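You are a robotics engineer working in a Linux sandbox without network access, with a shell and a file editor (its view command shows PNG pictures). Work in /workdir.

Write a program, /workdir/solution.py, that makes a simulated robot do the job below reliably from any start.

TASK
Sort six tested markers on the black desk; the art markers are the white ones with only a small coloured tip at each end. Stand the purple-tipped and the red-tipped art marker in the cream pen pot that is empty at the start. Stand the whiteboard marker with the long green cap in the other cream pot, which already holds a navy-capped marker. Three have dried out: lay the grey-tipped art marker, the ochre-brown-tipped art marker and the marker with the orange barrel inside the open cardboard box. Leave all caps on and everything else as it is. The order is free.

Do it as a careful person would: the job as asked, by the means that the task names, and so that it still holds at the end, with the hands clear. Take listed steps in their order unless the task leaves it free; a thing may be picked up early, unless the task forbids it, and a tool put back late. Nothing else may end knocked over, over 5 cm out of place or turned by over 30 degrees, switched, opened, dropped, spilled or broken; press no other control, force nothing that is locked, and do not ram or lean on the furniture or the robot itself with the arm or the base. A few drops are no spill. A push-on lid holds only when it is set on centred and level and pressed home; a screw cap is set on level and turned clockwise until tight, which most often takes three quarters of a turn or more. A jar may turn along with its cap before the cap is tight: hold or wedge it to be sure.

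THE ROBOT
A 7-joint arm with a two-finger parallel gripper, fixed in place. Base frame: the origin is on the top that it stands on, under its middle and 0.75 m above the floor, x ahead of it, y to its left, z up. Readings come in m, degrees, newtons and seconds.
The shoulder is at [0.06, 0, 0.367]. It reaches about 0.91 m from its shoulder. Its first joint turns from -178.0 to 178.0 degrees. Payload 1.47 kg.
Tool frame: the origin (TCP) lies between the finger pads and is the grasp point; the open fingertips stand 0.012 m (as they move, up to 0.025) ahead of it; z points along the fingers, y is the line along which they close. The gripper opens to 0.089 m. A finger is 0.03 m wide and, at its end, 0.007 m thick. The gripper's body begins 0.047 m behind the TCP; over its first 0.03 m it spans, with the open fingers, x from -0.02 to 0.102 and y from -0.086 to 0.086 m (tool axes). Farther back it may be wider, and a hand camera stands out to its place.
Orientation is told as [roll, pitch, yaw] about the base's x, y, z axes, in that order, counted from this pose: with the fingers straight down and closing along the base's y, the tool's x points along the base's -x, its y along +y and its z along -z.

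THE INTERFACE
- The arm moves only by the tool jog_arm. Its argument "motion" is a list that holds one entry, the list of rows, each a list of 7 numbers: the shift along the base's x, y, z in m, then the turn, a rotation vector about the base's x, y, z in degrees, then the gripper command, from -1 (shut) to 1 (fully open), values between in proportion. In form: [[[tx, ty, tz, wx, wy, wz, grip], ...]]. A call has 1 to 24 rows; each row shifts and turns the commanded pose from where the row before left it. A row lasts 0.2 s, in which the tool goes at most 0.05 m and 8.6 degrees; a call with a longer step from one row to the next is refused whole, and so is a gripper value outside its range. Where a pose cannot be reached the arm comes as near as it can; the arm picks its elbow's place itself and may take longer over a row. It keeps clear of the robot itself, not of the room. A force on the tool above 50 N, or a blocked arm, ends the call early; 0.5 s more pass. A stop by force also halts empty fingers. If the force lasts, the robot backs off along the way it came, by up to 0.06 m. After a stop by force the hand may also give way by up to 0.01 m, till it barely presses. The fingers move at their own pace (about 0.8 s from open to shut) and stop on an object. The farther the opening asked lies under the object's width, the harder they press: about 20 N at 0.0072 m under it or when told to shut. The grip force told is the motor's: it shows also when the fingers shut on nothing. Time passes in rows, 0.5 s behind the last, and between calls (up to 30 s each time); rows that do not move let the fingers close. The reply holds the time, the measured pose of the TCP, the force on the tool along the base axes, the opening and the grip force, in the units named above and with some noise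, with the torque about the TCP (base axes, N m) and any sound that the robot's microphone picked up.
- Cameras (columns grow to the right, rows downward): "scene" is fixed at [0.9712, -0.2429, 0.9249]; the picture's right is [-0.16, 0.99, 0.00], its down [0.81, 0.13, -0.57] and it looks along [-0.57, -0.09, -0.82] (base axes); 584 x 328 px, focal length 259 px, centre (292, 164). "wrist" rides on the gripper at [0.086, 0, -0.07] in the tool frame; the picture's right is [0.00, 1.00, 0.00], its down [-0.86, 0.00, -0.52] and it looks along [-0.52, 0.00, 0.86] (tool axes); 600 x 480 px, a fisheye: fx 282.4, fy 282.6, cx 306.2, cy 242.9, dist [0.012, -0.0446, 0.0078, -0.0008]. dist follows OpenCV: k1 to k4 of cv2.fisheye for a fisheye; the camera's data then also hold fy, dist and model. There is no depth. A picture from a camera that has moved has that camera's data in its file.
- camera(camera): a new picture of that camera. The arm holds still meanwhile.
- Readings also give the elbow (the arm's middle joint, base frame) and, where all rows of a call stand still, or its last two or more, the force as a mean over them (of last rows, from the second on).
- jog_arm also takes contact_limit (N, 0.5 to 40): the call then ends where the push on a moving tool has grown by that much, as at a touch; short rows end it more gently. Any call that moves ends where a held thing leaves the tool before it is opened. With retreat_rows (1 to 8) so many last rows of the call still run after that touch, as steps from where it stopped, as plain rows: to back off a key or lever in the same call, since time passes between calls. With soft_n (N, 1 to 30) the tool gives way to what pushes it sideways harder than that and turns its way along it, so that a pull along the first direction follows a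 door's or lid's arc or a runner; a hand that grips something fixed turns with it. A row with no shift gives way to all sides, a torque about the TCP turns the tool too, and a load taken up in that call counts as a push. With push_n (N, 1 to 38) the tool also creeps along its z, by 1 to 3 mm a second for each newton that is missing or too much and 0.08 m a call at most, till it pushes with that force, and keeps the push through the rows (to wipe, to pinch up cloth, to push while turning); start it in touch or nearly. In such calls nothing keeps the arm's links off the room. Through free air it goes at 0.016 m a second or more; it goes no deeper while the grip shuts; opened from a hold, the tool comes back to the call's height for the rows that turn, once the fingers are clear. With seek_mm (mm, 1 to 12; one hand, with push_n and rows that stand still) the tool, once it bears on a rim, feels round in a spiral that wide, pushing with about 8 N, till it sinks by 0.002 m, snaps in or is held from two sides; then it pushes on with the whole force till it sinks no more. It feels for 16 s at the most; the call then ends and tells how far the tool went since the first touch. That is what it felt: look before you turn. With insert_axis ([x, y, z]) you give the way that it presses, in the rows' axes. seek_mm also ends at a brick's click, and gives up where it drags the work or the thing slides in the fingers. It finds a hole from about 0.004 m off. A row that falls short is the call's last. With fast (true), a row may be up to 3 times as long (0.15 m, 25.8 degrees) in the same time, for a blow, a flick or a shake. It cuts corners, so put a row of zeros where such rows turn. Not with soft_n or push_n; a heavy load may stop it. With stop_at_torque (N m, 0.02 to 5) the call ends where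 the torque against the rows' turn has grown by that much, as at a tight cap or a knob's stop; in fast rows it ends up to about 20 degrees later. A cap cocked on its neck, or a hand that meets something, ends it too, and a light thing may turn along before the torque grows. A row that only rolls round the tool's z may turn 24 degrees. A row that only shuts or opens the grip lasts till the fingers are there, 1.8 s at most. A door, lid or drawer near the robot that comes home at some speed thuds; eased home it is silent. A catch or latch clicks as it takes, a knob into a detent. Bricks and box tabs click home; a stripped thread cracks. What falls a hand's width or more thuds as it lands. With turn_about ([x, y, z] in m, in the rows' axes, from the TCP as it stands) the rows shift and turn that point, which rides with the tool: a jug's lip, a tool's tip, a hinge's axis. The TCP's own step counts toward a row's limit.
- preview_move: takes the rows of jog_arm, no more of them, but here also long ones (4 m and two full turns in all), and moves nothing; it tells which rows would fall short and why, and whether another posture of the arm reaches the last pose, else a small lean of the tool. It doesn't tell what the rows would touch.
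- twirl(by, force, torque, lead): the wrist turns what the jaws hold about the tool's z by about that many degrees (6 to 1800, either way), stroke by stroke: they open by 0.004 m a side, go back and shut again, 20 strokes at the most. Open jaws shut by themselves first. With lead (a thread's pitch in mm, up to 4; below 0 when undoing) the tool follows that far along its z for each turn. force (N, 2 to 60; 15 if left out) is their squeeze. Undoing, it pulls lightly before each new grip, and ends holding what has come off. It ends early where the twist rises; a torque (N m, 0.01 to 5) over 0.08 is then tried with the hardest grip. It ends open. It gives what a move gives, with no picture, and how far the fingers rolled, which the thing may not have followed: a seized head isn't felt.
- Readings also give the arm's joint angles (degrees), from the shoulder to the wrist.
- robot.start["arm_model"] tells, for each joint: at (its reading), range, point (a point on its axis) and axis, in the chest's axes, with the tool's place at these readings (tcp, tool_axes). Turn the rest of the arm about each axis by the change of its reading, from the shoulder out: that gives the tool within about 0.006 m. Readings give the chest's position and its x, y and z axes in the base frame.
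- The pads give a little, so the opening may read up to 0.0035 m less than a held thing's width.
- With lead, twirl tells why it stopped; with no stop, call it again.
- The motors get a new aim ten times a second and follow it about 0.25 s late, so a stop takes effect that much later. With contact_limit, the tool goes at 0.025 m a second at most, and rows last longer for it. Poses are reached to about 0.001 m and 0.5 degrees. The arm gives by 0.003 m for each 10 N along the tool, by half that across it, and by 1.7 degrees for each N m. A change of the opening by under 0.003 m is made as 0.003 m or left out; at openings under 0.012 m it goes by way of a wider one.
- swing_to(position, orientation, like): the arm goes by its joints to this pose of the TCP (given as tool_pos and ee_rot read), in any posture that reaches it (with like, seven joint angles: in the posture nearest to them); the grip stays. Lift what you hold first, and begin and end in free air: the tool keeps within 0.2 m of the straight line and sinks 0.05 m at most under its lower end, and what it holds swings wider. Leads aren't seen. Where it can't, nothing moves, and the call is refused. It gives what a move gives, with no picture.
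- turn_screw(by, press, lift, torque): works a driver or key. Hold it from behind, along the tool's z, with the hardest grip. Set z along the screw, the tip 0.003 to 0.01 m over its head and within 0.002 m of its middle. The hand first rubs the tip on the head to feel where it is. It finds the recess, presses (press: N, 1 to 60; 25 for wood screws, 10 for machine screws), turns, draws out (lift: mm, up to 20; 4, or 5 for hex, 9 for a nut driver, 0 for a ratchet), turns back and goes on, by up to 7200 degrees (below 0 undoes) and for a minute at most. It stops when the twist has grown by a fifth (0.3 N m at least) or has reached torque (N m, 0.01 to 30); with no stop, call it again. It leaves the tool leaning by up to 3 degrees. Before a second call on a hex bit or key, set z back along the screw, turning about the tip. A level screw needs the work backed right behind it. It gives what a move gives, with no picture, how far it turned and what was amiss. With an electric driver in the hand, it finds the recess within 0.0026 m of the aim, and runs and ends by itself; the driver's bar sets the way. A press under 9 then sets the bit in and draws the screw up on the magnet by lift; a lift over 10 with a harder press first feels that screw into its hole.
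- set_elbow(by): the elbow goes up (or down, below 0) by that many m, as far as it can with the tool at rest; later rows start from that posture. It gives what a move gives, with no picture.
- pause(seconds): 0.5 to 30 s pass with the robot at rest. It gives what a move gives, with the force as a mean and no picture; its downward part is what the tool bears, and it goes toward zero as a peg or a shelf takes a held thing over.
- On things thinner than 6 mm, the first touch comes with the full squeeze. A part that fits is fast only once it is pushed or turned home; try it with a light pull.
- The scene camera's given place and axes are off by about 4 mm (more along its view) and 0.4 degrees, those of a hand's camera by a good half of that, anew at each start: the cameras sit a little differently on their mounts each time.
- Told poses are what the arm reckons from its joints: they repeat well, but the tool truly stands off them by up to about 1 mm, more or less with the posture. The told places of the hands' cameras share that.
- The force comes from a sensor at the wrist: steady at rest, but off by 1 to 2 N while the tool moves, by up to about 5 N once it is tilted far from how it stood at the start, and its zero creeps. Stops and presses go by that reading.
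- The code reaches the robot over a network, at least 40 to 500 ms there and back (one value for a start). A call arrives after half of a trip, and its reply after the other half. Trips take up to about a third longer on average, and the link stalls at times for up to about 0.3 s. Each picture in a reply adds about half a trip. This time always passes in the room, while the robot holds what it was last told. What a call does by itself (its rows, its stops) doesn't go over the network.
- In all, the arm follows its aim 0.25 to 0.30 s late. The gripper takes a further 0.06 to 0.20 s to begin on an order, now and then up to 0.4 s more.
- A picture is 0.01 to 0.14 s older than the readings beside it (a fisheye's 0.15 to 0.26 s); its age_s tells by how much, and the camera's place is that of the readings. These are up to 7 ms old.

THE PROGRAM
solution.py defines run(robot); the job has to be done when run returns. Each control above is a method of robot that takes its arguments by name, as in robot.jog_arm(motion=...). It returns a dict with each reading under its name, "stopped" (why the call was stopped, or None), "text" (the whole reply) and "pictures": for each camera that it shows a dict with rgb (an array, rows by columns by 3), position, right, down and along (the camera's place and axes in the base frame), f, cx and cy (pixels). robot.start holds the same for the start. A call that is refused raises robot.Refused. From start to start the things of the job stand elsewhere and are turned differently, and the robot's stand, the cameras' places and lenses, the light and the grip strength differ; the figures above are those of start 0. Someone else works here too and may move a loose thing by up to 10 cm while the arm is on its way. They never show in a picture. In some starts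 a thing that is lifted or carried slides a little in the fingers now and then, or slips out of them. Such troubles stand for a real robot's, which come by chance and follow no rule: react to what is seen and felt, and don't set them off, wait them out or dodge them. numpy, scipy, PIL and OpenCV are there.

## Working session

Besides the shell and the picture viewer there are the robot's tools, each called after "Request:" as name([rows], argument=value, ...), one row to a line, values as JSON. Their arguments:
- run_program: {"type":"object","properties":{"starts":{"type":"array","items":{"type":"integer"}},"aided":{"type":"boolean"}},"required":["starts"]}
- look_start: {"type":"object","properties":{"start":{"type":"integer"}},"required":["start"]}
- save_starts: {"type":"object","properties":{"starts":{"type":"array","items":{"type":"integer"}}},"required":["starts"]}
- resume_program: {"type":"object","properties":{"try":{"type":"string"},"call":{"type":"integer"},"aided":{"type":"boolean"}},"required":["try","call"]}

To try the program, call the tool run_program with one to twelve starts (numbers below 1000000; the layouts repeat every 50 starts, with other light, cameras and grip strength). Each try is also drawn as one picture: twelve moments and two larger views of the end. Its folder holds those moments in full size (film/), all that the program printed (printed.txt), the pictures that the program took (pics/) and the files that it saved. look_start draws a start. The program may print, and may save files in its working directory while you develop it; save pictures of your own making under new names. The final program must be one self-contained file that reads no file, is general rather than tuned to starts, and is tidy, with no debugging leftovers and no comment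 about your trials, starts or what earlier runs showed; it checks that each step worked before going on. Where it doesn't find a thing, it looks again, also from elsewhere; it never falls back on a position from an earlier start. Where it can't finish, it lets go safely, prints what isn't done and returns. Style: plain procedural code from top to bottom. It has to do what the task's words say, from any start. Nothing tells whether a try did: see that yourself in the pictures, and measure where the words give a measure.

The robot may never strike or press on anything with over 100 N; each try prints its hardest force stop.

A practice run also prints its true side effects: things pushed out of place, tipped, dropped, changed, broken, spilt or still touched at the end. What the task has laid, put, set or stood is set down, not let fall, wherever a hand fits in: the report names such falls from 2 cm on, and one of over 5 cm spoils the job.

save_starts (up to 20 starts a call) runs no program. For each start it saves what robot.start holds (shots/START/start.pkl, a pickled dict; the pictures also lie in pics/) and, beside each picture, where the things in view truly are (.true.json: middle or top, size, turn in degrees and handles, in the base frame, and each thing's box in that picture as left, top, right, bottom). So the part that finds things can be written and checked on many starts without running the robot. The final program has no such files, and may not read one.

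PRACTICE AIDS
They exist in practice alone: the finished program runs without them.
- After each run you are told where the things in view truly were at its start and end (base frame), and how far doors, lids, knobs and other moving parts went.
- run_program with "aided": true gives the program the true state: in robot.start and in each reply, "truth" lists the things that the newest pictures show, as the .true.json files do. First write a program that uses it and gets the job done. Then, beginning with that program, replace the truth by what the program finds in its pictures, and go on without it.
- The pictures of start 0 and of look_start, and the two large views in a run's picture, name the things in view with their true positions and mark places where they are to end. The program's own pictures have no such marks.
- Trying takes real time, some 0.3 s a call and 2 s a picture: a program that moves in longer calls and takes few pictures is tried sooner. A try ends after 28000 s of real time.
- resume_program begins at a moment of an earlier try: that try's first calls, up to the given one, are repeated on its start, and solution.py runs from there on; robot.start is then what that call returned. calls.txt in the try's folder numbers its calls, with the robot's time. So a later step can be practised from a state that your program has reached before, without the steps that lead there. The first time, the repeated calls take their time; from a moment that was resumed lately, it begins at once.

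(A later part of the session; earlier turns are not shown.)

```bash
cd /workdir; cat dev/parts/4_plan.py dev/parts/5_move.py
```

```text
# ---------------------------------------------------------------- choosing poses

FEASIBLE = 14.0
PICK_LIFT, TRAVEL_MARGIN, CLOSE_MARGIN = 0.11, 0.04, 0.008


def present_joints(job):
    return np.radians(job['reading']['joint angles'])


def travel_cost(job, joints):
    """The cost of passing through these postures with what the hand holds."""
    cost = crowding(job, *arm_balls(joints, job['opening']), TRAVEL_MARGIN, 0.05, job['held'])
    if job['held']:
        centres, radius = marker_balls(job['held'], carried(*chain_of(joints)[2:], job['in hand']))
        room = np.minimum(room_for(job['world'], centres, radius, job['held']), centres[..., 2].min(1) - 0.03)
        cost += shortfall(room, TRAVEL_MARGIN)
    return cost


def stroke_cost(job, position, axes, lift, opening, floor, ignore):
    """The cost of coming straight down to a tool pose from `lift` above it."""
    (joints, strain), (top_joints, top_strain) = joints_for(position, axes), joints_for(position + lift, axes)
    centres, radii = arm_balls(joints, opening)
    crowded = [crowding(job, centres + share * lift[..., None, :], radii, CLOSE_MARGIN, floor, ignore)
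               for share in (0, 0.15, 0.5, 1)]
    return np.maximum(strain, top_strain) + np.max(crowded, 0) + shortfall(3 - np.abs(joints - top_joints)[:, 3:].max(1), 1.5)


def grip_pose(name, ends, grips):
    """Tool poses for grips (tilt along the marker, distance from its second end, roll about it).

    The first end points to the camera's side, and the fingertips stop just short of the surface.
    """
    tilt, station, roll = (grips[:, k:k + 1] for k in range(3))
    along, above, aside = frame(unit(ends[0] - ends[1]), UP).T
    above = np.cos(roll) * above + np.sin(roll) * aside
    fingers, camera_side = np.sin(tilt) * along - np.cos(tilt) * above, np.cos(tilt) * along + np.sin(tilt) * above
    depth = MARKERS[name]['radius'] - 0.0012 - (PICK_OPENING / 2 + FINGER_THICK) * np.tan(np.abs(roll))
    corner = -0.011 * np.clip(tilt / 0.35, -1, 1)
    reach = FINGER_REACH - (depth - (FINGER_HALF - np.abs(corner)) * np.sin(np.abs(tilt))) / np.cos(tilt)
    position = ends[1] + station * along - corner * camera_side - reach * fingers
    return position, np.stack([camera_side, np.cross(fingers, camera_side), fingers], -1)


def grip_bounds(name, goal):
    length = MARKERS[name]['length']
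    if goal in POTS:
        return [0.45, 0.016, -0.13], [0.95, 0.034, 0.13]
    return [-0.35, 0.3 * length, -0.13], [0.8, 0.7 * length, 0.13]


def grip_cost(job, name, goal, ends, grips):
    position, axes = grip_pose(name, ends, grips)
    tilt, station = (0.7, 0.025) if goal in POTS else (0.1, MARKERS[name]['length'] / 2)
    liking = ((grips - [tilt, station, 0]) / [0.5, 0.03, 0.07]) ** 2
    return liking.sum(1) + stroke_cost(job, position, axes, PICK_LIFT * UP, PICK_OPENING, 0.0, name)


def rest_bounds(goal, half):
    """Bounds for the settings of `rest_pose`, with the hand's heading in one half of the circle."""
    if goal in POTS:
        return [-0.028, -0.028, half - 1.7, 0, -0.028, -0.028], [0.028, 0.028, half + 1.7, 0.03, 0.028, 0.028]
    if goal == 'box':
        return [-0.002, -0.04, half - 0.04, 0, -0.8], [0.002, 0.04, half + 0.04, 0.04, 0.8]
    return [-0.06, -0.06, half - 1.7, 0, -0.3], [0.06, 0.06, half + 1.7, 0.02, 0.3]


def rest_pose(job, name, goal, in_hand, settings):
    """The tool pose that holds a marker at its goal, and the lift that leads down to it.

    Settings are two offsets from the goal's middle, a heading, the gap left under the marker, and
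    either its offsets at a pot's rim or the hand's roll about a lying marker.
    """
    heading, gap = settings[:, 2], settings[:, 3:4]
    if goal in POTS:
        in_hand = np.where((norm(in_hand[:, 0]) > norm(in_hand[:, 1]))[:, None, None], in_hand, in_hand[:, ::-1])
        along = unit(vector(*(settings[:, 4:] - settings[:, :2]).T, POT_HEIGHT))
        first = vector(*(job['world'][goal] + settings[:, :2]).T, POT_FLOOR + 0.001) + gap * along
        across, lift = level(heading), (0.18 - gap) * along
    else:
        x, y, yaw = job['world']['box'] if goal == 'box' else job['picked at']
        along, roll = level(yaw + heading), settings[:, 4:]
        middle = [x, y, floor_of(goal) + MARKERS[name]['radius']] + settings[:, :1] * level(yaw) + settings[:, 1:2] * level(yaw + np.pi / 2)
        first = middle + gap * UP - along * MARKERS[name]['length'] / 2
        across = np.cross(UP, along) * np.sign(in_hand[:, 0, :1] - in_hand[:, 1, :1])
        across, lift = np.cos(roll) * across + np.sin(roll) * UP, (0.10 - gap) * UP
    axes = frame(along, across) @ np.swapaxes(frame(unit(in_hand[:, 1] - in_hand[:, 0]), np.array([0.0, 1.0, 0.0])), 1, 2)
    return first - np.einsum('nij,nj->ni', axes, in_hand[:, 0]), axes, lift


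def floor_of(goal):
    return BOX_FLOOR if goal == 'box' else 0.0


def release_opening(name):
    return 2 * MARKERS[name]['radius'] + 0.006


def rest_cost(job, name, goal, in_hand, settings):
    position, axes, lift = rest_pose(job, name, goal, in_hand, settings)
    centres, radius = marker_balls(name, carried(position, axes, in_hand))
    room = np.min([room_for(job['world'], centres + share * lift[:, None], radius, name) for share in (0, 0.2, 0.45)], 0)
    cost = (stroke_cost(job, position, axes, lift, release_opening(name), floor_of(goal), name)
            + (settings[:, 3] / 0.011) ** 2)
    more_to_come = sum(GOALS[other] == goal and other not in job['inside'] for other in GOALS) > 1
    if goal in POTS:
        return cost + shortfall(room, 0.014) + (norm(settings[:, 4:] - settings[:, :2]) / 0.05) ** 2
    if goal == 'box':
        return cost + shortfall(room, 0.008) + (settings[:, 4] / 0.6) ** 2 + more_to_come * (0.04 - np.abs(settings[:, 1])) / 0.015
    return cost + shortfall(room, 0.025) + (norm(settings[:, :2]) / 0.04) ** 2


def plan_rest(job, name, goal):
    """The best settings to put the held marker down at a goal, and their cost."""
    in_hand = job['in hand'][None]
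    return min((search(lambda settings: rest_cost(job, name, goal, in_hand, settings), *rest_bounds(goal, half))
                for half in (0, np.pi)), key=lambda plan: plan[1])


def plan_grip(job, name, goal):
    """The grip that best serves both picking a marker up and putting it at its goal.

    Returns which way round the marker is taken (1 or -1), the grip and the cost.
    """
    plans = []
    for way, half in ((1, 0), (1, np.pi), (-1, 0), (-1, np.pi)):
        ends = job['world'][name][::way]

        def cost(trials):
            position, axes = grip_pose(name, ends, trials[:, :3])
            in_hand = (ends - position[:, None]) @ axes
            return grip_cost(job, name, goal, ends, trials[:, :3]) + rest_cost(job, name, goal, in_hand, trials[:, 3:])

        best, total = search(cost, *np.hstack([grip_bounds(name, goal), rest_bounds(goal, half)]), count=200)
        plans.append((way, best[:3], total + 1.5 * (name == 'green' and way < 0)))
    return min(plans, key=lambda plan: plan[2])


def rake_pose(name, ends, tilt, pull):
    """Tool poses that lean out over a marker with the fingertips on its far side, drawn in by `pull`."""
    outward = unit(np.cross(ends[1] - ends[0], UP))
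    outward *= np.sign(dot(outward, ends.mean(0) - SHOULDER))
    tilt, pull = np.reshape(tilt, (-1, 1)), np.reshape(pull, (-1, 1))
    fingers, camera_side = np.sin(tilt) * outward - np.cos(tilt) * UP, np.cos(tilt) * outward + np.sin(tilt) * UP
    beyond = MARKERS[name]['radius'] / np.cos(tilt) + 0.005 * np.tan(tilt) - pull
    edge = middle_of(ends) + beyond * outward + 0.002 * UP
    position = edge + FINGER_HALF * camera_side - FINGER_REACH * fingers
    return position, np.stack([camera_side, np.cross(fingers, camera_side), fingers], -1), outward


def plan_rake(job, name):
    """The tilt, the gap behind the marker and the pull that bring it within easy reach, and the cost."""
    ends = job['world'][name]

    def cost(trials):
        tilt, gap, pull = trials.T
        position, axes, outward = rake_pose(name, ends, tilt, -gap)
        drawn = ends - pull[:, None, None] * outward
        room = np.min([room_for(job['world'], *marker_balls(name, ends + share * (drawn - ends)), name)
                       for share in (0.25, 0.5, 0.75, 1)], 0)
        too_far = np.maximum(norm(drawn.mean(1)[:, :2] - SHOULDER[:2]) - 0.68, 0)
        return (0.3 * stroke_cost(job, position, axes, 0.06 * UP - 0.01 * outward, PICK_OPENING, 0.0, name) + tilt ** 2
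                + shortfall(gap + 0.004, 0.012) + shortfall(room, 0.02) + (too_far / 0.04) ** 2 + pull)

    return search(cost, [0.1, 0.0, 0.03], [1.0, 0.008, 0.18], count=200)


def plan_look(job, target, distance, slant, like):
    """A tool pose whose camera sees the target from about that far and slant, in a posture near `like`."""
    raised = 0.36 if job['held'] else 0.2

    def pose(trials):
        sight, pitch = unit(vector(trials[:, 0], trials[:, 1], -1.0)), CAMERA_PITCH - trials[:, 3]
        ray = vector(-np.sin(pitch), 0.0, np.cos(pitch))
        axes = frame(sight, level(trials[:, 2])) @ np.swapaxes(frame(ray, np.array([0.0, 1.0, 0.0])), 1, 2)
        return target - trials[:, 4:] * sight - axes @ CAMERA_PLACE, axes

    def cost(trials):
        joints, strain = joints_for(*pose(trials))
        liking = ((trials[:, [0, 1, 3, 4]] - [*slant[:2], raised, distance]) / [0.2, 0.2, 0.15, 0.2 * distance]) ** 2
        return strain + travel_cost(job, joints) + liking.sum(1) + 0.2 * ((joints - like) ** 2).sum(1)

    best, _ = search(cost, [-1.2, -1.2, -4, 0, 0.7 * distance], [1.2, 1.2, 4, 0.45, 1.6 * distance], count=200)
    return [part[0] for part in pose(best[None])]


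def plan_path(job, goal):
    """Postures that lead to a goal posture through free air: straight there, or with a detour."""
    start = present_joints(job)

    def path(detours, count):
        shares = np.linspace(0, 1, count)[:, None]
        return np.clip(start + shares * (goal - start) + np.sqrt(np.sin(np.pi * shares).clip(0)) * detours[:, None],
                       LOWEST_JOINTS, HIGHEST_JOINTS)

    def cost(detours):
        postures = path(detours, 20)
        return travel_cost(job, postures.reshape(-1, 7)).reshape(len(postures), -1).mean(1) + 0.5 * norm(detours)

    detour = np.zeros(7)
    if cost(detour[None])[0] > 0.05:
        detour, _ = search(cost, np.full(7, -0.6), np.full(7, 0.6), count=50, seeds=RANDOM.normal(size=(20, 7)) * np.linspace(0, 0.2, 20)[:, None])
    return path(detour[None], 200)[0]


# ---------------------------------------------------------------- moving and looking

def tool_pose(job):
    axes = Rotation.from_euler('xyz', job['reading']['ee_rot'], degrees=True).as_matrix() * [-1, 1, -1]
    return np.array(job['reading']['tool_pos']), axes


def has_reached(job, position, axes):
    here, now = tool_pose(job)
    return norm(position - here) < 0.004 and np.abs(axes - now).max() < 0.04


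def grip_command(job):
    return -1.0 if job['held'] else 2 * job['opening'] / WIDE_OPEN - 1


def rows_through(job, positions, axes):
    """The rows that take the tool from where it is through these poses."""
    here, now = tool_pose(job)
    turns = Rotation.from_matrix(axes @ np.swapaxes(np.concatenate([now[None], axes[:-1]]), 1, 2))
    shifts = np.diff(positions, axis=0, prepend=here[None])
    return np.c_[shifts, turns.as_rotvec(degrees=True), np.full(len(shifts), grip_command(job))].tolist()


def move(job, position, axes, **options):
    """Take the tool straight to a nearby pose. True if it got there."""
    whole = np.array(rows_through(job, position[None], axes[None])[0])
    count = int(np.clip(np.ceil(max(norm(whole[:3]) / (0.005 if options else 0.025), norm(whole[3:6]) / 5)), 2, 24))
    row = np.append(whole[:6] / count, whole[6]).tolist()
    job['reading'] = job['robot'].jog_arm(motion=[[row] * count], **options)
    return not job['reading']['stopped'] and has_reached(job, position, axes)


def lift(job, shift):
    position, axes = tool_pose(job)
    return move(job, position + shift, axes)


def work_fingers(job):
    job['reading'] = job['robot'].jog_arm(motion=[[[0, 0, 0, 0, 0, 0, grip_command(job)]]])


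def open_to(job, opening):
    if job['held'] or opening != job['opening']:
        job['held'], job['opening'] = None, opening
        work_fingers(job)


def swing(job, position, axes, joints):
    """Let the arm find its own way to a pose, in a posture near these joint angles."""
    orientation = Rotation.from_matrix(axes * [-1, 1, -1]).as_euler('xyz', degrees=True)
    try:
        job['reading'] = job['robot'].swing_to(position=position.tolist(), orientation=orientation.tolist(),
                                               like=np.degrees(joints).tolist())
    except job['robot'].Refused:
        pass


def travel(job, position, axes):
    """Take the tool through free air to a pose. True if it got there."""
    goal = joints_for(position[None], axes[None])[0][0]
    _, _, positions, turned = chain_of(plan_path(job, goal))
    steps = np.abs(rows_through(job, positions, turned))
    progress = np.cumsum(np.maximum(norm(steps[:, :3]) / 0.035, norm(steps[:, 3:6]) / 7))
    stops = np.searchsorted(progress, np.linspace(0, progress[-1], int(progress[-1]) + 2)[1:])
    positions, turned = positions[stops], turned[stops]
    coarse = slice((len(stops) - 1) % 3, None, 3)
    if 'fall short' not in job['robot'].preview_move(motion=[rows_through(job, positions[coarse], turned[coarse])[:24]])['text']:
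        for part in np.array_split(np.arange(len(stops)), (len(stops) + 23) // 24):
            job['reading'] = job['robot'].jog_arm(motion=[rows_through(job, positions[part], turned[part])])
            if job['reading']['stopped']:
                return False
            if norm(tool_pose(job)[0] - positions[part[-1]]) > 0.01:
                break
    if not has_reached(job, position, axes) or np.abs(present_joints(job) - goal).max() > 0.9:
        swing(job, position, axes, goal)
    return has_reached(job, position, axes)


def picture_of(job, camera):
    job['reading'] = job['robot'].pause(seconds=0.5)
    return job['robot'].camera(camera=camera)['pictures'][camera]


def view_past_hand(job, picture):
    """A view of a wrist picture that leaves out what the fingers and a held marker hide."""
    centres, radii = arm_balls(present_joints(job)[None], job['reading']['gripper_width'])
    balls = [(centre, radius) for centre, radius in zip(centres[0], radii) if radius < 0.015]
    if job['held']:
        balls += [(centre, 0.009) for centre in np.linspace(*carried(*tool_pose(job), job['in hand']), 30)]
    return make_view(picture, job['white'], balls)


def look_at(job, target, distance, attempt=0, like=None):
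    """A wrist picture of a target, from another side on each further attempt."""
    if not job['held']:
        open_to(job, WIDE_OPEN)
    slant = 0.35 * min(attempt, 1) * level(2.4 * attempt)
    travel(job, *plan_look(job, target, distance, slant, present_joints(job) if like is None else like))
    return picture_of(job, 'wrist')
```

```bash
cd /workdir; cat dev/parts/6_know.py dev/parts/7_job.py
```

```text
# ---------------------------------------------------------------- keeping track of things

def contents_of(job, goal):
    return [name for name in job['inside'] if job['inside'][name] == goal]


def update_fence(job):
    job['fence'] = fence_round([SHOULDER] + [middle_of(place) for place in job['world'].values()])


def containers_in(job, view, goal, middle, span):
    """Fits of a pot or of the box, the best first, leaving out the other pot."""
    if goal == 'box':
        return boxes_in(view, middle, span)
    others = [job['world'][pot] for pot in POTS if pot != goal and pot in job['world']]
    return [(place, score) for place, score in pots_in(view, middle, span) if all(norm(place - other) > 0.085 for other in others)]


def note_container(job, view, goal, span=0.14):
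    """Find a pot or the box near where it was last seen. What is in it moves along."""
    world = job['world']
    fits = containers_in(job, view, goal, world[goal], span)
    if not fits or fits[0][1] < 0.44:
        return False
    place = fits[0][0]
    if goal == 'box':
        place[2] -= np.pi * np.round((place[2] - world[goal][2]) / np.pi)
    for name in contents_of(job, goal):
        world[name] = world[name] + middle_of(place) - middle_of(world[goal])
    world[goal] = place
    update_fence(job)
    return True


def note_marker(job, view, name, middle, span, least):
    """Find a marker that lies round about the middle, with at least this score."""
    ends, score = marker_in(view, name, middle, span)
    if score < least:
        return False
    if name != 'green' and name in job['world'] and dot(*np.diff([ends, job['world'][name]], axis=1)[:, 0]) < 0:
        ends = turned_round(name, ends)
    job['world'][name] = ends
    update_fence(job)
    return True


def note_held(job, picture):
    """Measure how the held marker sits in the fingers. Returns how far an end is from where it was thought to be."""
    ends, score = held_in(make_view(picture, job['white']), job['held'], *tool_pose(job), job['in hand'])
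    if score < 0.4:
        return 0.0
    change, job['in hand'] = norm(ends - job['in hand']).max(), ends
    return change


def note_cap(job, picture):
    """Tell at which end the held orange marker has its black cap, which hardly shows against the desk."""
    in_front = cap_in_front(make_view(picture, job['white']), carried(*tool_pose(job), job['in hand']))
    if in_front is not None and in_front != (job['in hand'][1, 0] > job['in hand'][0, 0]):
        job['in hand'] = turned_round('orange', job['in hand'])
    return in_front is not None


def note_inside(job, view, name, goal):
    """True if a marker is seen standing in this pot, or lying flat inside the box."""
    place = job['world'][goal]
    if goal in POTS:
        ends, score = standing_in(view, name, place)
        inside = score > 0.55
    else:
        ends, score = marker_in(view, name, place, 0.1, BOX_FLOOR, (0.0, -0.3, 0.3))
        inside = score > 0.35 and is_in_box(place, ends) and ends[:, 2].max() < 0.03
        if score > 0.35 and is_in_box(place, ends.mean(0)):
            job['world'][name] = ends
    if inside:
        job['world'][name], job['inside'][name] = ends, goal
    return inside


def is_in_box(box, points):
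    return bool((np.abs((points - middle_of(box)) @ frame(level(box[2]), UP))[..., ::2] < BOX_HALF + 0.002).all())


def look_into(job, goal, attempt, like=None):
    """A picture of a pot or the box from above, in which it has been found; else None."""
    target = middle_of(job['world'][goal]) + (0.1 if goal in POTS else 0.02) * UP
    picture = look_at(job, target, 0.3 if job['held'] else 0.24, attempt, like)
    if job['held']:
        if not is_holding(job):
            return None
        note_held(job, picture)
    return picture if note_container(job, view_past_hand(job, picture), goal) else None


def check_inside(job, name, goal):
    """Look into a pot or the box, from a second side if need be. True if the marker is in it."""
    for attempt in range(2):
        before = middle_of(job['world'][goal])
        picture = look_into(job, goal, attempt)
        if picture and norm(middle_of(job['world'][goal]) - before) > 0.03:
            picture = look_into(job, goal, attempt)
        if picture and note_inside(job, view_past_hand(job, picture), name, goal):
            return True
    return False


def guess_containers(job, goals, refuted):
    """Place these containers where the scene camera or the wrist camera now shows them best."""
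    scene, wrist = picture_of(job, 'scene'), picture_of(job, 'wrist')
    views = make_view(scene, white_of(scene)), view_past_hand(job, wrist)
    for goal in goals:
        job['world'].pop(goal, None)
    for goal in goals:
        fits = [(place, score) for view in views for place, score in containers_in(job, view, goal, SHOULDER, 1.0)
                if score > 0.35 and all(norm(middle_of(place) - wrong) > 0.05 for wrong in refuted)]
        if fits:
            job['world'][goal] = max(fits, key=lambda fit: fit[1])[0]
    update_fence(job)


def find_containers(job):
    """Find the box and the two pots, each confirmed from above, and tell which pot holds the navy marker."""
    world, unsure, refuted, navy = job['world'], ['box', *POTS], [], {}
    guess_containers(job, unsure, refuted)
    for setback in range(6):
        for goal in [goal for goal in unsure if goal in world]:
            picture = look_into(job, goal, 0) or look_into(job, goal, 1)
            if not picture:
                refuted.append(middle_of(world[goal]))
                continue
            unsure.remove(goal)
            if goal in POTS:
                navy[goal] = standing_in(view_past_hand(job, picture), 'navy', world[goal])
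        if not unsure:
            break
        look_at(job, middle_of(SHOULDER) + 0.45 * level(0.7 * (setback % 3 - 1)), 0.45, setback)
        guess_containers(job, unsure, refuted)
    if unsure:
        return False
    if navy['empty pot'][1] > navy['navy pot'][1]:
        world['empty pot'], world['navy pot'] = world['navy pot'], world['empty pot']
    world['navy'], score = max(navy.values(), key=lambda fit: fit[1])
    job['inside']['navy'] = 'navy pot'
    return score > 0.55 or check_inside(job, 'navy', 'navy pot')


def find_markers(job, names, places):
    """Look at one place after the other until these markers are found. Any other that shows well is noted too."""
    for attempt, place in enumerate(places):
        view = view_past_hand(job, look_at(job, place, 0.36, attempt))
        for name in GOALS:
            least = max(0.62 - 0.06 * attempt, 0.42) if name in names else 0.7
            if name not in job['inside'] and note_marker(job, view, name, place, 0.3, least):
                names = [other for other in names if other != name]
        if not names:
            return True
    return False


# ---------------------------------------------------------------- the steps of the job

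def is_holding(job):
    return abs(job['reading']['gripper_width'] - 2 * MARKERS[job['held']]['radius'] + 0.001) < 0.004


def hover_over(job, name, position, axes):
    """Go to a pose above a marker and see it from there. True if it still lies as it did."""
    before = job['world'][name]
    open_to(job, PICK_OPENING)
    if not travel(job, position, axes):
        return False
    view = view_past_hand(job, picture_of(job, 'wrist'))
    least = max(0.68 - 0.08 * job['attempts'][name], 0.4)
    return note_marker(job, view, name, middle_of(before), 0.1, least) and norm(job['world'][name] - before).max() < 0.015


def rake_in(job, name):
    """Draw a marker that is too far off for a grip toward the robot with the fingertips."""
    (tilt, gap, pull), cost = plan_rake(job, name)
    (position,), (axes,), outward = rake_pose(name, job['world'][name], tilt, -gap)
    if cost > FEASIBLE or not hover_over(job, name, position + 0.1 * UP - 0.01 * outward, axes):
        return
    ends = job['world'][name]
    for share, drawn, height in ((1, -gap, 0.03), (1, -gap, 0), (0.7, 0.03, 0), (0.45, 0.015 + pull / 2, 0), (0.2, pull, 0)):
        (position,), (axes,), _ = rake_pose(name, ends, share * tilt, drawn)
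        move(job, position + height * UP, axes, contact_limit=12 if drawn > 0 else 4)
        if job['reading']['stopped'] and drawn > 0:
            break
    lift(job, 0.12 * UP)
    job['world'][name] = ends - pull * outward


def pick_up(job, name, way, grip):
    """Take a marker with this grip and lift it. True if it is in the fingers."""
    (position,), (axes,) = grip_pose(name, job['world'][name][::way], grip[None])
    if not hover_over(job, name, position + PICK_LIFT * UP, axes):
        return False
    ends = job['world'][name]
    (position,), (axes,) = grip_pose(name, ends[::way], grip[None])
    if move(job, position + 0.04 * UP, axes):
        move(job, position, axes, contact_limit=4)
    if has_reached(job, position, axes):
        job['held'], job['opening'] = name, 2 * MARKERS[name]['radius']
        work_fingers(job)
        here, now = tool_pose(job)
        job['in hand'] = (ends - here) @ now * [1, 0, 1]
        job['picked at'] = np.append(middle_of(ends)[:2], np.arctan2(*(ends[1] - ends[0])[1::-1]))
    if not job['held'] or not is_holding(job):
        open_to(job, PICK_OPENING)
    move(job, position + PICK_LIFT * UP, axes)
    return bool(job['held'])


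def resting_pose(job, goal, settings):
    return [part[0] for part in rest_pose(job, job['held'], goal, job['in hand'][None], settings[None])]


def lower_onto(job, goal, settings):
    """Hover over a goal, check the marker and the goal once more, go down and let go. True if it was let go."""
    name = job['held']
    planned, planned_axes, rise = resting_pose(job, goal, settings)
    if not travel(job, planned + rise, planned_axes) or not is_holding(job):
        return False
    picture = picture_of(job, 'wrist')
    note_held(job, picture)
    if goal != 'desk' and not note_container(job, view_past_hand(job, picture), goal, 0.03):
        return False
    position, axes, rise = resting_pose(job, goal, settings)
    if norm(position - planned) > 0.02 or np.abs(axes - planned_axes).max() > 0.12:
        return False
    if move(job, position + 0.85 * rise, axes) and is_holding(job):
        move(job, position, axes, contact_limit=3)
    picture = picture_of(job, 'wrist')
    if is_holding(job) and norm(tool_pose(job)[0] - position) < 0.018:
        job['world'][name] = carried(*tool_pose(job), job['in hand'])
        open_to(job, release_opening(name))
    move(job, position + rise, axes)
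    return not job['held']


def put_down(job, goal):
    """Set the held marker down in a pot or in the box. True if it was let go there."""
    name = job['held']
    settings, cost = plan_rest(job, name, goal)
    for attempt in range(4):
        position, axes, rise = resting_pose(job, goal, settings)
        picture = look_into(job, goal, attempt, joints_for((position + rise)[None], axes[None])[0][0])
        if not is_holding(job):
            return False
        if not picture or name == 'orange' and not note_cap(job, picture) and attempt < 2:
            continue
        settings, cost = plan_rest(job, name, goal)
        if cost > FEASIBLE + 6:
            return False
        if lower_onto(job, goal, settings):
            return True
        if not is_holding(job):
            return False
    return False


def put_back(job):
    """Lay the held marker down where it was taken from."""
    for _ in range(3):
        if job['held'] and is_holding(job):
            lower_onto(job, 'desk', plan_rest(job, job['held'], 'desk')[0])


def sort_marker(job, name):
    """One attempt to bring a marker to its goal; after a setback it is looked for afresh."""
    goal, world = GOALS[name], job['world']
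    way, grip, cost = plan_grip(job, name, goal)
    if cost > FEASIBLE and norm(middle_of(world[name])[:2] - SHOULDER[:2]) > 0.7:
        rake_in(job, name)
    elif pick_up(job, name, way, grip):
        if put_down(job, goal) and check_inside(job, name, goal):
            return
        put_back(job)
        if job['held'] and is_holding(job):
            return
        if job['held']:
            world[name] = world[name] + middle_of(tool_pose(job)[0]) - middle_of(world[name])
            open_to(job, WIDE_OPEN)
    if not find_markers(job, [name], [middle_of(world[name])] * 2):
        check_inside(job, name, goal)


def run(robot):
    job = {'robot': robot, 'reading': robot.start, 'white': white_of(robot.start['pictures']['wrist']),
           'world': {}, 'inside': {}, 'attempts': dict.fromkeys(GOALS, 0), 'held': None, 'opening': WIDE_OPEN}
    world, attempts = job['world'], job['attempts']
    if find_containers(job):
        pot, box = middle_of(world['empty pot']), middle_of(world['box'])
        find_markers(job, GOALS, [pot + share * (box - pot) for share in (0.4, 0.15, 0.6, 0.3)])
    while not job['held'] and (waiting := [name for name in GOALS if name in world and name not in job['inside'] and attempts[name] < 4]):
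        name = min(waiting, key=lambda name: norm(middle_of(world[name]) - SHOULDER))
        attempts[name] += 1
        sort_marker(job, name)
    for name in GOALS:
        if job['inside'].get(name) != GOALS[name]:
            print(f'Not done: the {name} marker is not in the {GOALS[name]}.')
```

```bash
cd /workdir; grep -v -E ' jog ' runs/008_start2/printed.txt | cut -c1-170
```

```text
  0   0.0  > find_containers
  2   1.1   picture 0 scene
  4   2.2   picture 1 wrist
  4   2.2   > look_at
  8   7.2    picture 2 wrist
  8   7.2   < note_container box True 0.69 ERR mm [ 0.2 -2.5] yaw -0.3 
  8   7.2   > look_at
 12  13.3    picture 3 wrist
 12  13.3   < note_container empty pot True 0.68 0.06 ERR mm [-1.1 -2.5] 
 12  13.3   < standing_in navy ([[0.87, 0.239, 0.006], [0.886, 0.216, 0.145]], -0.000)   
 12  13.3   > look_at
 16  16.4    picture 4 wrist
 16  16.4   < note_container navy pot True 0.58 ERR mm [ 1.7 -3.9] 
 16  16.4   < standing_in navy ([[0.815, 0.349, 0.006], [0.834, 0.406, 0.134]], 0.964)   
 16  16.4  < find_containers True   
 16  16.4  > find_markers
 16  16.4   > look_at
 20  20.2    picture 5 wrist
 20  20.2   < note_marker purple True 0.88 ERR mm [-0.5 -2.9  0.3] yaw -0.2 tilt 90/90 
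 20  20.2   < note_marker red True 0.93 ERR mm [-0.2 -2.6  0.3] yaw 0.1 tilt 90/90 
 20  20.2   < note_marker green True 0.88 ERR mm [ 0.5 -2.3  0. ] yaw 0.2 tilt 90/90 
 20  20.2   < note_marker grey False 0.48  
 20  20.2   < note_marker brown False 0.30  
 20  20.2   < note_marker orange True 0.63 ERR mm [ -1.3 -18.3   0. ] yaw 0.0 tilt 90/90 
 20  20.2   > look_at
 24  24.5    picture 6 wrist
 24  24.5   < note_marker purple True 0.90 ERR mm [ 0.2 -2.4  0.3] yaw 0.0 tilt 90/90 
 24  24.5   < note_marker red False 0.52 ERR mm [-0.2 -2.6  0.3] yaw 0.1 tilt 90/90 
 24  24.5   < note_marker green True 0.88 ERR mm [-0.9 -2.6  0. ] yaw -0.0 tilt 90/90 
 24  24.5   < note_marker grey True 0.84 ERR mm [ 0.  -3.5  0.3] yaw 0.0 tilt 90/90 
 24  24.5   < note_marker brown True 0.88 ERR mm [ 0.  -3.5  0.3] yaw -0.1 tilt 90/90 
 24  24.5   < note_marker orange True 0.79 ERR mm [ -2.1 -17.1   0. ] yaw -1.7 tilt 90/90 
 24  24.5  < find_markers True   
 24  24.5  > sort_marker orange
 24  24.5   < plan_grip orange box (1, [0.188, 0.073, -0.004], 1.596)   
 24  24.5   > pick_up orange
 24  24.5    > hover_over orange
 29  32.2     picture 7 wrist
 29  32.2     < note_marker orange True 0.75 ERR mm [  0.2 -18.4   0. ] yaw 0.1 tilt 90/90 
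 29  32.2    < hover_over orange True   
 33  38.9   < pick_up orange True   
 33  38.9   > put_down box
 33  38.9    < plan_rest orange box ([0.001, 0.022, 3.179, 0.004, -0.248], 1.572)   
 33  38.9    > look_at
 37  44.0     picture 8 wrist
 37  44.0    < note_held 0.002 1.02 ERR mm [18.  -3.5 -0.2] yaw 0.4 tilt 92/87 [[66.515, 0.0, 34.848], [-77.069, 0.0, 3.353]]
 37  44.0    < note_container box True 0.74 0.12 ERR mm [-0.1 -3.1] yaw 0.0 
 37  44.0    < note_cap True  ERR mm [ 1.7 -1.3  0.3] yaw 0.4 tilt 88/87 
 37  44.0    < plan_rest orange box ([-0.002, 0.021, 0.04, 0.003, -0.18], 1.480)   
 37  44.0    > lower_onto box
 41  48.0     picture 9 wrist
 41  48.0     < note_held 0.003 1.01 ERR mm [ 1.5 -2.  -1. ] yaw 0.7 tilt 92/88 [[-55.517, 0.0, 6.734], [86.994, 0.0, 42.774]]
 41  48.0     < note_container box True 0.60 ERR mm [3.2 3.1] yaw -2.5 
 45  54.6     picture 10 wrist
 47  57.7    < lower_onto box True   
 47  57.7   < put_down box True   
 47  57.7   > check_inside orange box
 47  57.7    > look_at
 52  61.5     picture 11 wrist
 52  61.5    < note_container box True 0.67 ERR mm [ 0.5 -2.7] yaw 0.0 
 52  61.5    < note_inside orange box False 0.26 ERR mm [ 1.3 -2.3  2.3] yaw 0.8 tilt 90/90 
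 52  61.5    > look_at
 56  65.2     picture 12 wrist
 56  65.2    < note_container box True 0.56 ERR mm [-2.2 -3.1] yaw -2.4 
 56  65.2    < note_inside orange box False 0.24 ERR mm [ 1.3 -2.3  2.3] yaw 0.8 tilt 90/90 
 56  65.2   < check_inside orange box False   
 56  65.2   > put_back
 56  65.2   < put_back None   
 56  65.2   > find_markers
 56  65.2    > look_at
 60  70.0     picture 13 wrist
 60  70.0    < note_marker purple False 0.00 ERR mm [ 0.2 -2.4  0.3] yaw 0.0 tilt 90/90 
 60  70.0    < note_marker red False 0.00 ERR mm [-0.2 -2.6  0.3] yaw 0.1 tilt 90/90 
 60  70.0    < note_marker green False 0.00 ERR mm [-0.9 -2.6  0. ] yaw -0.0 tilt 90/90 
 60  70.0    < note_marker grey False 0.63 ERR mm [ 0.  -3.5  0.3] yaw 0.0 tilt 90/90 
 60  70.0    < note_marker brown False 0.28 ERR mm [ 0.  -3.5  0.3] yaw -0.1 tilt 90/90 
 60  70.0    < note_marker orange False 0.41 ERR mm [ 1.3 -2.3  2.3] yaw 0.8 tilt 90/90 
 60  70.0    > look_at
 64  73.9     picture 14 wrist
 64  73.9    < note_marker purple False 0.00 ERR mm [ 0.2 -2.4  0.3] yaw 0.0 tilt 90/90 
 64  73.9    < note_marker red False 0.00 ERR mm [-0.2 -2.6  0.3] yaw 0.1 tilt 90/90 
 64  73.9    < note_marker green False 0.00 ERR mm [-0.9 -2.6  0. ] yaw -0.0 tilt 90/90 
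 64  73.9    < note_marker grey False 0.35 ERR mm [ 0.  -3.5  0.3] yaw 0.0 tilt 90/90 
 64  73.9    < note_marker brown False 0.37 ERR mm [ 0.  -3.5  0.3] yaw -0.1 tilt 90/90 
 64  73.9    < note_marker orange False 0.18 ERR mm [ 1.3 -2.3  2.3] yaw 0.8 tilt 90/90 
 64  73.9   < find_markers False   
 64  73.9   > check_inside orange box
 64  73.9    > look_at
 68  77.6     picture 15 wrist
 68  77.6    < note_container box True 0.65 0.10 ERR mm [-0.2  0.7] yaw 0.7 
 68  77.6    < note_inside orange box False 0.26 ERR mm [ 1.3 -2.3  2.3] yaw 0.8 tilt 90/90 
 68  77.6    > look_at
 72  80.7     picture 16 wrist
 72  80.7    < note_container box True 0.67 0.11 ERR mm [ 0.3 -2.5] yaw -0.0 
 72  80.7    < note_inside orange box False 0.25 ERR mm [ 1.3 -2.3  2.3] yaw 0.8 tilt 90/90 
 72  80.7   < check_inside orange box False   
 72  80.7  < sort_marker orange None   
 72  80.7  > sort_marker orange
 72  80.7   < plan_grip orange box (-1, [0.377, 0.073, 0.106], 7.129)   
 72  80.7   > pick_up orange
 72  80.7    > hover_over orange
 77  86.8     picture 17 wrist
 77  86.8     < note_marker orange False 0.27 ERR mm [ 1.3 -2.3  2.3] yaw 0.8 tilt 90/90 
 77  86.8    < hover_over orange False   
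 77  86.8   < pick_up orange False   
 77  86.8   > find_markers
 77  86.8    > look_at
 82  91.4     picture 18 wrist
 82  91.4    < note_marker purple False 0.00 ERR mm [ 0.2 -2.4  0.3] yaw 0.0 tilt 90/90 
 82  91.4    < note_marker red False 0.00 ERR mm [-0.2 -2.6  0.3] yaw 0.1 tilt 90/90 
 82  91.4    < note_marker green False 0.00 ERR mm [-0.9 -2.6  0. ] yaw -0.0 tilt 90/90 
 82  91.4    < note_marker grey False 0.53 ERR mm [ 0.  -3.5  0.3] yaw 0.0 tilt 90/90 
 82  91.4    < note_marker brown False 0.30 ERR mm [ 0.  -3.5  0.3] yaw -0.1 tilt 90/90 
 82  91.4    < note_marker orange False 0.26 ERR mm [ 1.3 -2.3  2.3] yaw 0.8 tilt 90/90 
 82  91.4    > look_at
 86  95.9     picture 19 wrist
 86  95.9    < note_marker purple False 0.00 ERR mm [ 0.2 -2.4  0.3] yaw 0.0 tilt 90/90 
 86  95.9    < note_marker red False 0.00 ERR mm [-0.2 -2.6  0.3] yaw 0.1 tilt 90/90 
 86  95.9    < note_marker green False 0.00 ERR mm [-0.9 -2.6  0. ] yaw -0.0 tilt 90/90 
 86  95.9    < note_marker grey False 0.37 ERR mm [ 0.  -3.5  0.3] yaw 0.0 tilt 90/90 
 86  95.9    < note_marker brown False 0.34 ERR mm [ 0.  -3.5  0.3] yaw -0.1 tilt 90/90 
 86  95.9    < note_marker orange False 0.12 ERR mm [ 1.3 -2.3  2.3] yaw 0.8 tilt 90/90 
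 86  95.9   < find_markers False   
 86  95.9   > check_inside orange box
 86  95.9    > look_at
 90 100.0     picture 20 wrist
 90 100.0    < note_container box True 0.70 ERR mm [-1.6 -0.5] yaw -0.2 
 90 100.0    < note_inside orange box False 0.26 ERR mm [ 1.3 -2.3  2.3] yaw 0.8 tilt 90/90 
 90 100.0    > look_at
 94 104.3     picture 21 wrist
 94 104.3    < note_container box True 0.62 ERR mm [-2.1 -1.1] yaw -0.1 
 94 104.3    < note_inside orange box False 0.33 ERR mm [ 1.3 -2.3  2.3] yaw 0.8 tilt 90/90 
 94 104.3   < check_inside orange box False   
 94 104.3  < sort_marker orange None   
 94 104.3  > sort_marker orange
 94 104.3   < plan_grip orange box (-1, [0.396, 0.069, 0.091], 5.768)   
 94 104.3   > pick_up orange
 94 104.3    > hover_over orange
 99 111.2     picture 22 wrist
 99 111.2     < note_marker orange False 0.27 ERR mm [ 1.3 -2.3  2.3] yaw 0.8 tilt 90/90 
 99 111.2    < hover_over orange False   
 99 111.2   < pick_up orange False   
 99 111.2   > find_markers
 99 111.2    > look_at
104 116.0     picture 23 wrist
104 116.0    < note_marker purple False 0.00 ERR mm [ 0.2 -2.4  0.3] yaw 0.0 tilt 90/90 
104 116.0    < note_marker red False 0.00 ERR mm [-0.2 -2.6  0.3] yaw 0.1 tilt 90/90 
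104 116.0    < note_marker green False 0.00 ERR mm [-0.9 -2.6  0. ] yaw -0.0 tilt 90/90 
104 116.0    < note_marker grey False 0.42 ERR mm [ 0.  -3.5  0.3] yaw 0.0 tilt 90/90 
104 116.0    < note_marker brown False 0.35 ERR mm [ 0.  -3.5  0.3] yaw -0.1 tilt 90/90 
104 116.0    < note_marker orange False 0.24 ERR mm [ 1.3 -2.3  2.3] yaw 0.8 tilt 90/90 
104 116.0    > look_at
108 120.5     picture 24 wrist
108 120.5    < note_marker purple False 0.00 ERR mm [ 0.2 -2.4  0.3] yaw 0.0 tilt 90/90 
108 120.5    < note_marker red False 0.00 ERR mm [-0.2 -2.6  0.3] yaw 0.1 tilt 90/90 
108 120.5    < note_marker green False 0.00 ERR mm [-0.9 -2.6  0. ] yaw -0.0 tilt 90/90 
108 120.5    < note_marker grey False 0.39 ERR mm [ 0.  -3.5  0.3] yaw 0.0 tilt 90/90 
108 120.5    < note_marker brown False 0.37 ERR mm [ 0.  -3.5  0.3] yaw -0.1 tilt 90/90 
108 120.5    < note_marker orange False 0.12 ERR mm [ 1.3 -2.3  2.3] yaw 0.8 tilt 90/90 
108 120.5   < find_markers False   
108 120.5   > check_inside orange box
108 120.5    > look_at
112 124.5     picture 25 wrist
112 124.5    < note_container box True 0.60 0.06 ERR mm [-0.7 -2.8] yaw 1.1 
112 124.5    < note_inside orange box True 0.39 ERR mm [ 0.4 -2.1 -1. ] yaw 0.5 tilt 90/90 
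112 124.5   < check_inside orange box True   
112 124.5  < sort_marker orange None   
112 124.5  > sort_marker purple
112 124.5   < plan_grip purple empty pot (-1, [0.7, 0.024, 0.001], 0.093)   
112 124.5   > pick_up purple
112 124.5    > hover_over purple
117 137.6     swing [0.64  0.124 0.141] [ 39.  52. -21.  79. -21.  69. 124.] w 0.0323  
119 140.6     picture 26 wrist
119 140.6     < note_marker purple True 0.85 ERR mm [-1.1 -1.5  0.3] yaw 0.1 tilt 90/90 
119 140.6    < hover_over purple True   
123 147.3   < pick_up purple True   
123 147.3   > put_down empty pot
123 147.3    < plan_rest purple empty pot ([0.009, 0.009, 1.957, 0.0, 0.009, 0.01], 0.026)   
123 147.3    > look_at
127 153.2     picture 27 wrist
127 153.2    < note_held 0.004 0.86 ERR mm [-2.3 -0.9  2.1] yaw 0.5 tilt 112/67 [[-32.122, 0.0, 2.945], [85.654, 0.0, 97.443]]
127 153.2    < note_container empty pot True 0.70 0.03 ERR mm [-0.7 -2.6] 
127 153.2    < plan_rest purple empty pot ([0.014, -0.007, 1.778, 0.0, 0.015, -0.008], 0.029)   
127 153.2    > lower_onto empty pot
132 163.9     picture 28 wrist
132 163.9     < note_held 0.001 0.75 ERR mm [-1.5 -1.   2.1] yaw -35.3 tilt 179/1 [[-31.865, 0.0, 3.248], [86.679, 0.0, 96.781]]
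132 163.9     < note_container empty pot True 0.58 ERR mm [-0.7 -1.3] 
136 173.2     picture 29 wrist
138 177.1    < lower_onto empty pot True   
138 177.1   < put_down empty pot True   
138 177.1   > check_inside purple empty pot
138 177.1    > look_at
143 184.7     picture 30 wrist
143 184.7    < note_container empty pot True 0.67 0.06 ERR mm [-0.2 -3.1] 
143 184.7     < standing_in purple ([[0.879, 0.238, 0.006], [0.879, 0.238, 0.157]], 0.925)   
143 184.7    < note_inside purple empty pot True  ERR mm [ 1.3 -3.1  2.5] yaw 39.4 tilt 0/0 
143 184.7   < check_inside purple empty pot True   
143 184.7  < sort_marker purple None   
143 184.7  > sort_marker red
143 184.7   < plan_grip red empty pot (1, [0.684, 0.017, -0.0], 0.168)   
143 184.7   > pick_up red
143 184.7    > hover_over red
148 193.3     picture 31 wrist
148 193.3     < note_marker red True 0.84 ERR mm [-1.5 -2.   0.3] yaw 0.1 tilt 90/90 
148 193.3    < hover_over red True   
152 200.7   < pick_up red True   
152 200.7   > put_down empty pot
152 200.7    < plan_rest red empty pot ([-0.005, 0.009, 1.804, 0.0, -0.005, 0.008], 0.029)   
152 200.7    > look_at
156 206.1     picture 32 wrist
156 206.1    < note_held 0.003 0.87 ERR mm [-1.3 -3.2  2.3] yaw -2.7 tilt 68/67 [[92.662, 0.0, 102.392], [-26.206, 0.0, 9.272]]
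156 206.1    < note_container empty pot True 0.69 0.14 ERR mm [-0.2 -2.3] 
156 206.1    < plan_rest red empty pot ([-0.01, 0.006, 1.803, 0.0, -0.008, 0.005], 0.031)   
156 206.1    > lower_onto empty pot
160 213.7     picture 33 wrist
160 213.7     < note_held 0.001 0.70 ERR mm [-1.  -1.3  2.2] yaw -35.7 tilt 1/1 [[93.123, 0.0, 102.102], [-26.084, 0.0, 9.416]]
160 213.7     < note_container empty pot True 0.47 ERR mm [-1.  -2.2] 
164 223.6     picture 34 wrist
166 227.7    < lower_onto empty pot True   
166 227.7   < put_down empty pot True   
166 227.7   > check_inside red empty pot
166 227.7    > look_at
171 235.4     picture 35 wrist
171 235.4    < note_container empty pot True 0.62 0.05 ERR mm [-0.3 -2.9] 
171 235.4     < standing_in red ([[0.848, 0.246, 0.006], [0.851, 0.248, 0.157]], 0.946)   
171 235.4    < note_inside red empty pot True  ERR mm [-2.3 -5.9  2.5] yaw 27.9 tilt 1/0 
171 235.4   < check_inside red empty pot True   
171 235.4  < sort_marker red None   
171 235.4  > sort_marker green
171 235.4   < plan_grip green navy pot (1, [0.521, 0.016, 0.047], 1.578)   
171 235.4   > pick_up green
171 235.4    > hover_over green
176 245.3     picture 36 wrist
176 245.3     < note_marker green True 0.87 ERR mm [-0.2 -1.1  0. ] yaw 0.0 tilt 90/90 
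176 245.3    < hover_over green True   
180 251.8   < pick_up green True   
180 251.8   > put_down navy pot
180 251.8    < plan_rest green navy pot ([-0.022, -0.003, 1.901, 0.006, -0.002, 0.0], 0.701)   
180 251.8    > look_at
184 259.7     picture 37 wrist
184 259.7    < note_held 0.001 1.05 ERR mm [ 0.7 -2.7 -0.5] yaw -1.7 tilt 77/77 [[88.3, 0.0, 79.392], [-25.63, 0.0, 12.729]]
184 259.7    < note_container navy pot True 0.58 ERR mm [3.7 0.1] 
184 259.7    < plan_rest green navy pot ([-0.022, -0.004, 1.93, 0.006, -0.002, 0.0], 0.749)   
184 259.7    > lower_onto navy pot
188 267.0     picture 38 wrist
188 267.0     < note_held 0.001 0.94 ERR mm [ 1.  -1.1  1. ] yaw -10.2 tilt 11/11 [[88.992, 0.0, 78.108], [-25.849, 0.0, 13.026]]
188 267.0     < note_container navy pot False 0.44 ERR mm [3.7 0.1] 
188 267.0    < lower_onto navy pot False   
188 267.0    > look_at
193 275.0     picture 39 wrist
193 275.0    < note_held 0.005 0.95 ERR mm [-1.7 -3.6  1.5] yaw 1.8 tilt 84/82 [[88.724, 0.0, 73.359], [-28.342, 0.0, 12.371]]
193 275.0    < note_container navy pot True 0.61 ERR mm [ 1.4 -2.3] 
193 275.0    < plan_rest green navy pot ([-0.022, -0.008, 2.581, 0.008, -0.002, 0.005], 1.147)   
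193 275.0    > lower_onto navy pot
197 282.6     picture 40 wrist
197 282.6     < note_held 0.004 0.61 ERR mm [ 1.  -1.   1.4] yaw -30.8 tilt 10/9 [[89.489, 0.0, 76.952], [-25.872, 0.0, 12.798]]
197 282.6     < note_container navy pot False 0.42 ERR mm [ 1.4 -2.3] 
197 282.6    < lower_onto navy pot False   
197 282.6    > look_at
201 289.3     picture 41 wrist
201 289.3    < note_held 0.004 1.00 ERR mm [-2.5 -2.   1.9] yaw -2.2 tilt 85/83 [[88.717, 0.0, 73.371], [-28.094, 0.0, 11.898]]
201 289.3    < note_container navy pot True 0.60 ERR mm [ 0.6 -3.4] 
201 289.3    < plan_rest green navy pot ([-0.021, 0.001, 2.643, 0.007, -0.003, 0.01], 1.023)   
201 289.3    > lower_onto navy pot
205 297.0     picture 42 wrist
205 297.0     < note_held 0.001 0.55 ERR mm [ 0.2 -2.8  3.6] yaw -38.6 tilt 10/8 [[89.361, 0.0, 72.72], [-27.874, 0.0, 12.058]]
205 297.0     < note_container navy pot False 0.42 ERR mm [ 0.6 -3.4] 
205 297.0    < lower_onto navy pot False   
205 297.0    > look_at
209 301.5     picture 43 wrist
209 301.5    < note_held 0.006 1.10 ERR mm [ 0.4 -0.6 -0.3] yaw 7.6 tilt 64/64 [[89.024, 0.0, 78.722], [-25.172, 0.0, 12.515]]
209 301.5    < note_container navy pot True 0.61 ERR mm [ 0.9 -4.5] 
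209 301.5    < plan_rest green navy pot ([-0.022, -0.002, 1.898, 0.006, -0.002, 0.001], 0.711)   
209 301.5    > lower_onto navy pot
214 312.8     picture 44 wrist
214 312.8     < note_held 0.001 0.98 ERR mm [ 0.4 -0.6  0.7] yaw -13.6 tilt 10/11 [[89.232, 0.0, 78.112], [-25.24, 0.0, 12.384]]
214 312.8     < note_container navy pot True 0.47 ERR mm [ 0.4 -2. ] 
218 321.6     picture 45 wrist
220 325.6    < lower_onto navy pot True   
220 325.6   < put_down navy pot True   
220 325.6   > check_inside green navy pot
220 325.6    > look_at
225 334.1     picture 46 wrist
225 334.1    < note_container navy pot True 0.57 ERR mm [-1.8 -2.7] 
225 334.1     < standing_in green ([[0.812, 0.346, 0.006], [0.821, 0.375, 0.135]], 0.799)   
225 334.1    < note_inside green navy pot True  ERR mm [ 11.3 -17.7   0.4] yaw 56.9 tilt 13/15 
225 334.1   < check_inside green navy pot True   
225 334.1  < sort_marker green None   
225 334.1  > sort_marker brown
225 334.1   < plan_grip brown box (-1, [-0.076, 0.085, 0.13], 106.246)   
225 334.1   > rake_in brown
225 334.1    < plan_rake brown ([0.348, 0.007, 0.08], 0.207)   
225 334.1    > hover_over brown
230 342.1     picture 47 wrist
230 342.1     < note_marker brown True 0.86 ERR mm [-0.8 -3.   0.3] yaw 0.0 tilt 90/90 
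230 342.1    < hover_over brown True   
236 354.8   < rake_in brown None   
236 354.8   > find_markers
236 354.8    > look_at
241 359.4     picture 48 wrist
241 359.4    < note_marker grey True 0.85 ERR mm [-0.6 -2.4  0.3] yaw -0.1 tilt 90/90 
241 359.4    < note_marker brown True 0.87 ERR mm [-0.5 -2.1  0.3] yaw 0.0 tilt 90/90 
241 359.4   < find_markers True   
241 359.4  < sort_marker brown None   
241 359.4  > sort_marker brown
241 359.4   < plan_grip brown box (-1, [0.291, 0.074, 0.002], 1.783)   
241 359.4   > pick_up brown
241 359.4    > hover_over brown
246 367.6     picture 49 wrist
246 367.6     < note_marker brown True 0.85 ERR mm [-1.2 -1.5  0.3] yaw -0.1 tilt 90/90 
246 367.6    < hover_over brown True   
250 374.6   < pick_up brown True   
250 374.6   > put_down box
250 374.6    < plan_rest brown box ([-0.002, -0.019, 0.018, 0.002, 0.024], 1.596)   
250 374.6    > look_at
255 385.7     picture 50 wrist
255 385.7    < note_held 0.002 0.82 ERR mm [ 0.  -1.   0.9] yaw 0.2 tilt 93/87 [[-80.264, 0.0, -1.397], [64.577, 0.0, 41.287]]
255 385.7    < note_container box True 0.64 0.12 ERR mm [ 0.4 -1.2] yaw 1.7 
255 385.7    < plan_rest brown box ([-0.001, -0.019, 0.025, 0.003, 0.034], 1.636)   
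255 385.7    > lower_onto box
259 389.7     picture 51 wrist
259 389.7     < note_held 0.000 0.84 ERR mm [ 0.1 -0.8  0.6] yaw 0.4 tilt 90/90 [[-80.525, 0.0, -1.206], [64.477, 0.0, 40.93]]
259 389.7     < note_container box True 0.64 ERR mm [-3.9  1.1] yaw -0.1 
263 396.0     picture 52 wrist
265 399.1    < lower_onto box True   
265 399.1   < put_down box True   
265 399.1   > check_inside brown box
265 399.1    > look_at
270 403.0     picture 53 wrist
270 403.0    < note_container box True 0.70 ERR mm [ 0.9 -2.8] yaw -0.2 
270 403.0    < note_inside brown box True 0.75 ERR mm [ 0.3 -1.5 -0.7] yaw 0.2 tilt 90/90 
270 403.0   < check_inside brown box True   
270 403.0  < sort_marker brown None   
270 403.0  > sort_marker grey
270 403.0   < plan_grip grey box (-1, [0.077, 0.065, -0.13], 472.893)   
270 403.0   > rake_in grey
270 403.0    < plan_rake grey ([0.875, 0.003, 0.149], 2.753)   
270 403.0    > hover_over grey
275 413.7     picture 54 wrist
275 413.7     < note_marker grey False 0.35 ERR mm [-0.6 -2.4  0.3] yaw -0.1 tilt 90/90 
275 413.7    < hover_over grey False   
275 413.7   < rake_in grey None   
275 413.7   > find_markers
275 413.7    > look_at
280 418.4     picture 55 wrist
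280 418.4    < note_marker grey True 0.83 ERR mm [-0.9 -2.5  0.3] yaw -0.2 tilt 90/90 
280 418.4   < find_markers True   
280 418.4  < sort_marker grey None   
280 418.4  > sort_marker grey
280 418.4   < plan_grip grey box (1, [-0.062, 0.092, 0.13], 471.702)   
280 418.4   > rake_in grey
280 418.4    < plan_rake grey ([0.875, 0.003, 0.149], 2.644)   
280 418.4    > hover_over grey
285 425.4     picture 56 wrist
285 425.4     < note_marker grey False 0.43 ERR mm [-0.9 -2.5  0.3] yaw -0.2 tilt 90/90 
285 425.4    < hover_over grey False   
285 425.4   < rake_in grey None   
285 425.4   > find_markers
285 425.4    > look_at
290 430.6     picture 57 wrist
290 430.6    < note_marker grey True 0.83 ERR mm [-0.8 -2.7  0.3] yaw -0.0 tilt 90/90 
290 430.6   < find_markers True   
290 430.6  < sort_marker grey None   
290 430.6  > sort_marker grey
290 430.6   < plan_grip grey box (1, [-0.062, 0.088, 0.13], 472.308)   
290 430.6   > rake_in grey
290 430.6    < plan_rake grey ([0.875, 0.003, 0.149], 2.667)   
290 430.6    > hover_over grey
295 438.3     picture 58 wrist
295 438.3     < note_marker grey True 0.46 ERR mm [-2.7  2.8  0.3] yaw -0.5 tilt 90/90 
295 438.3    < hover_over grey True   
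301 453.2   < rake_in grey None   
301 453.2   > find_markers
301 453.2    > look_at
306 457.3     picture 59 wrist
306 457.3    < note_marker grey True 0.82 ERR mm [-0.5 -2.3  0.3] yaw 0.2 tilt 90/90 
306 457.3   < find_markers True   
306 457.3  < sort_marker grey None   
306 457.3  > sort_marker grey
306 457.3   < plan_grip grey box (-1, [0.177, 0.075, -0.012], 2.739)   
306 457.3   > pick_up grey
306 457.3    > hover_over grey
311 465.2     picture 60 wrist
311 465.2     < note_marker grey True 0.81 ERR mm [-0.2 -2.4  0.3] yaw 0.6 tilt 90/90 
311 465.2    < hover_over grey True   
315 472.0   < pick_up grey True   
315 472.0   > put_down box
315 472.0    < plan_rest grey box ([0.002, 0.004, -0.005, 0.017, -0.211], 2.767)   
315 472.0    > look_at
319 478.3     picture 61 wrist
319 478.3    < note_held 0.002 0.88 ERR mm [-0.6 -0.7 -0.3] yaw -0.8 tilt 88/87 [[-78.069, 0.0, 5.409], [70.027, 0.0, 34.877]]
319 478.3    < note_container box True 0.76 0.12 ERR mm [ 0.2 -3.1] yaw 0.0 
319 478.3    < plan_rest grey box ([-0.0, 0.004, -0.01, 0.017, -0.233], 2.843)   
319 478.3    > lower_onto box
323 482.9     picture 62 wrist
323 482.9     < note_held 0.000 0.97 ERR mm [-0.5 -0.8 -0.9] yaw -0.4 tilt 90/89 [[-78.093, 0.0, 5.521], [70.071, 0.0, 34.647]]
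323 482.9     < note_container box True 0.50 ERR mm [0.6 6.8] yaw -3.9 
327 489.4     picture 63 wrist
329 492.1    < lower_onto box True   
329 492.1   < put_down box True   
329 492.1   > check_inside grey box
329 492.1    > look_at
334 496.3     picture 64 wrist
334 496.3    < note_container box True 0.52 0.07 ERR mm [4.6 1.8] yaw 0.5 
334 496.3    < note_inside grey box True 0.75 ERR mm [-1.6 -1.4 -0.7] yaw 0.5 tilt 90/90 
334 496.3   < check_inside grey box True   
334 496.3  < sort_marker grey None   
cpu 59 real 524
```

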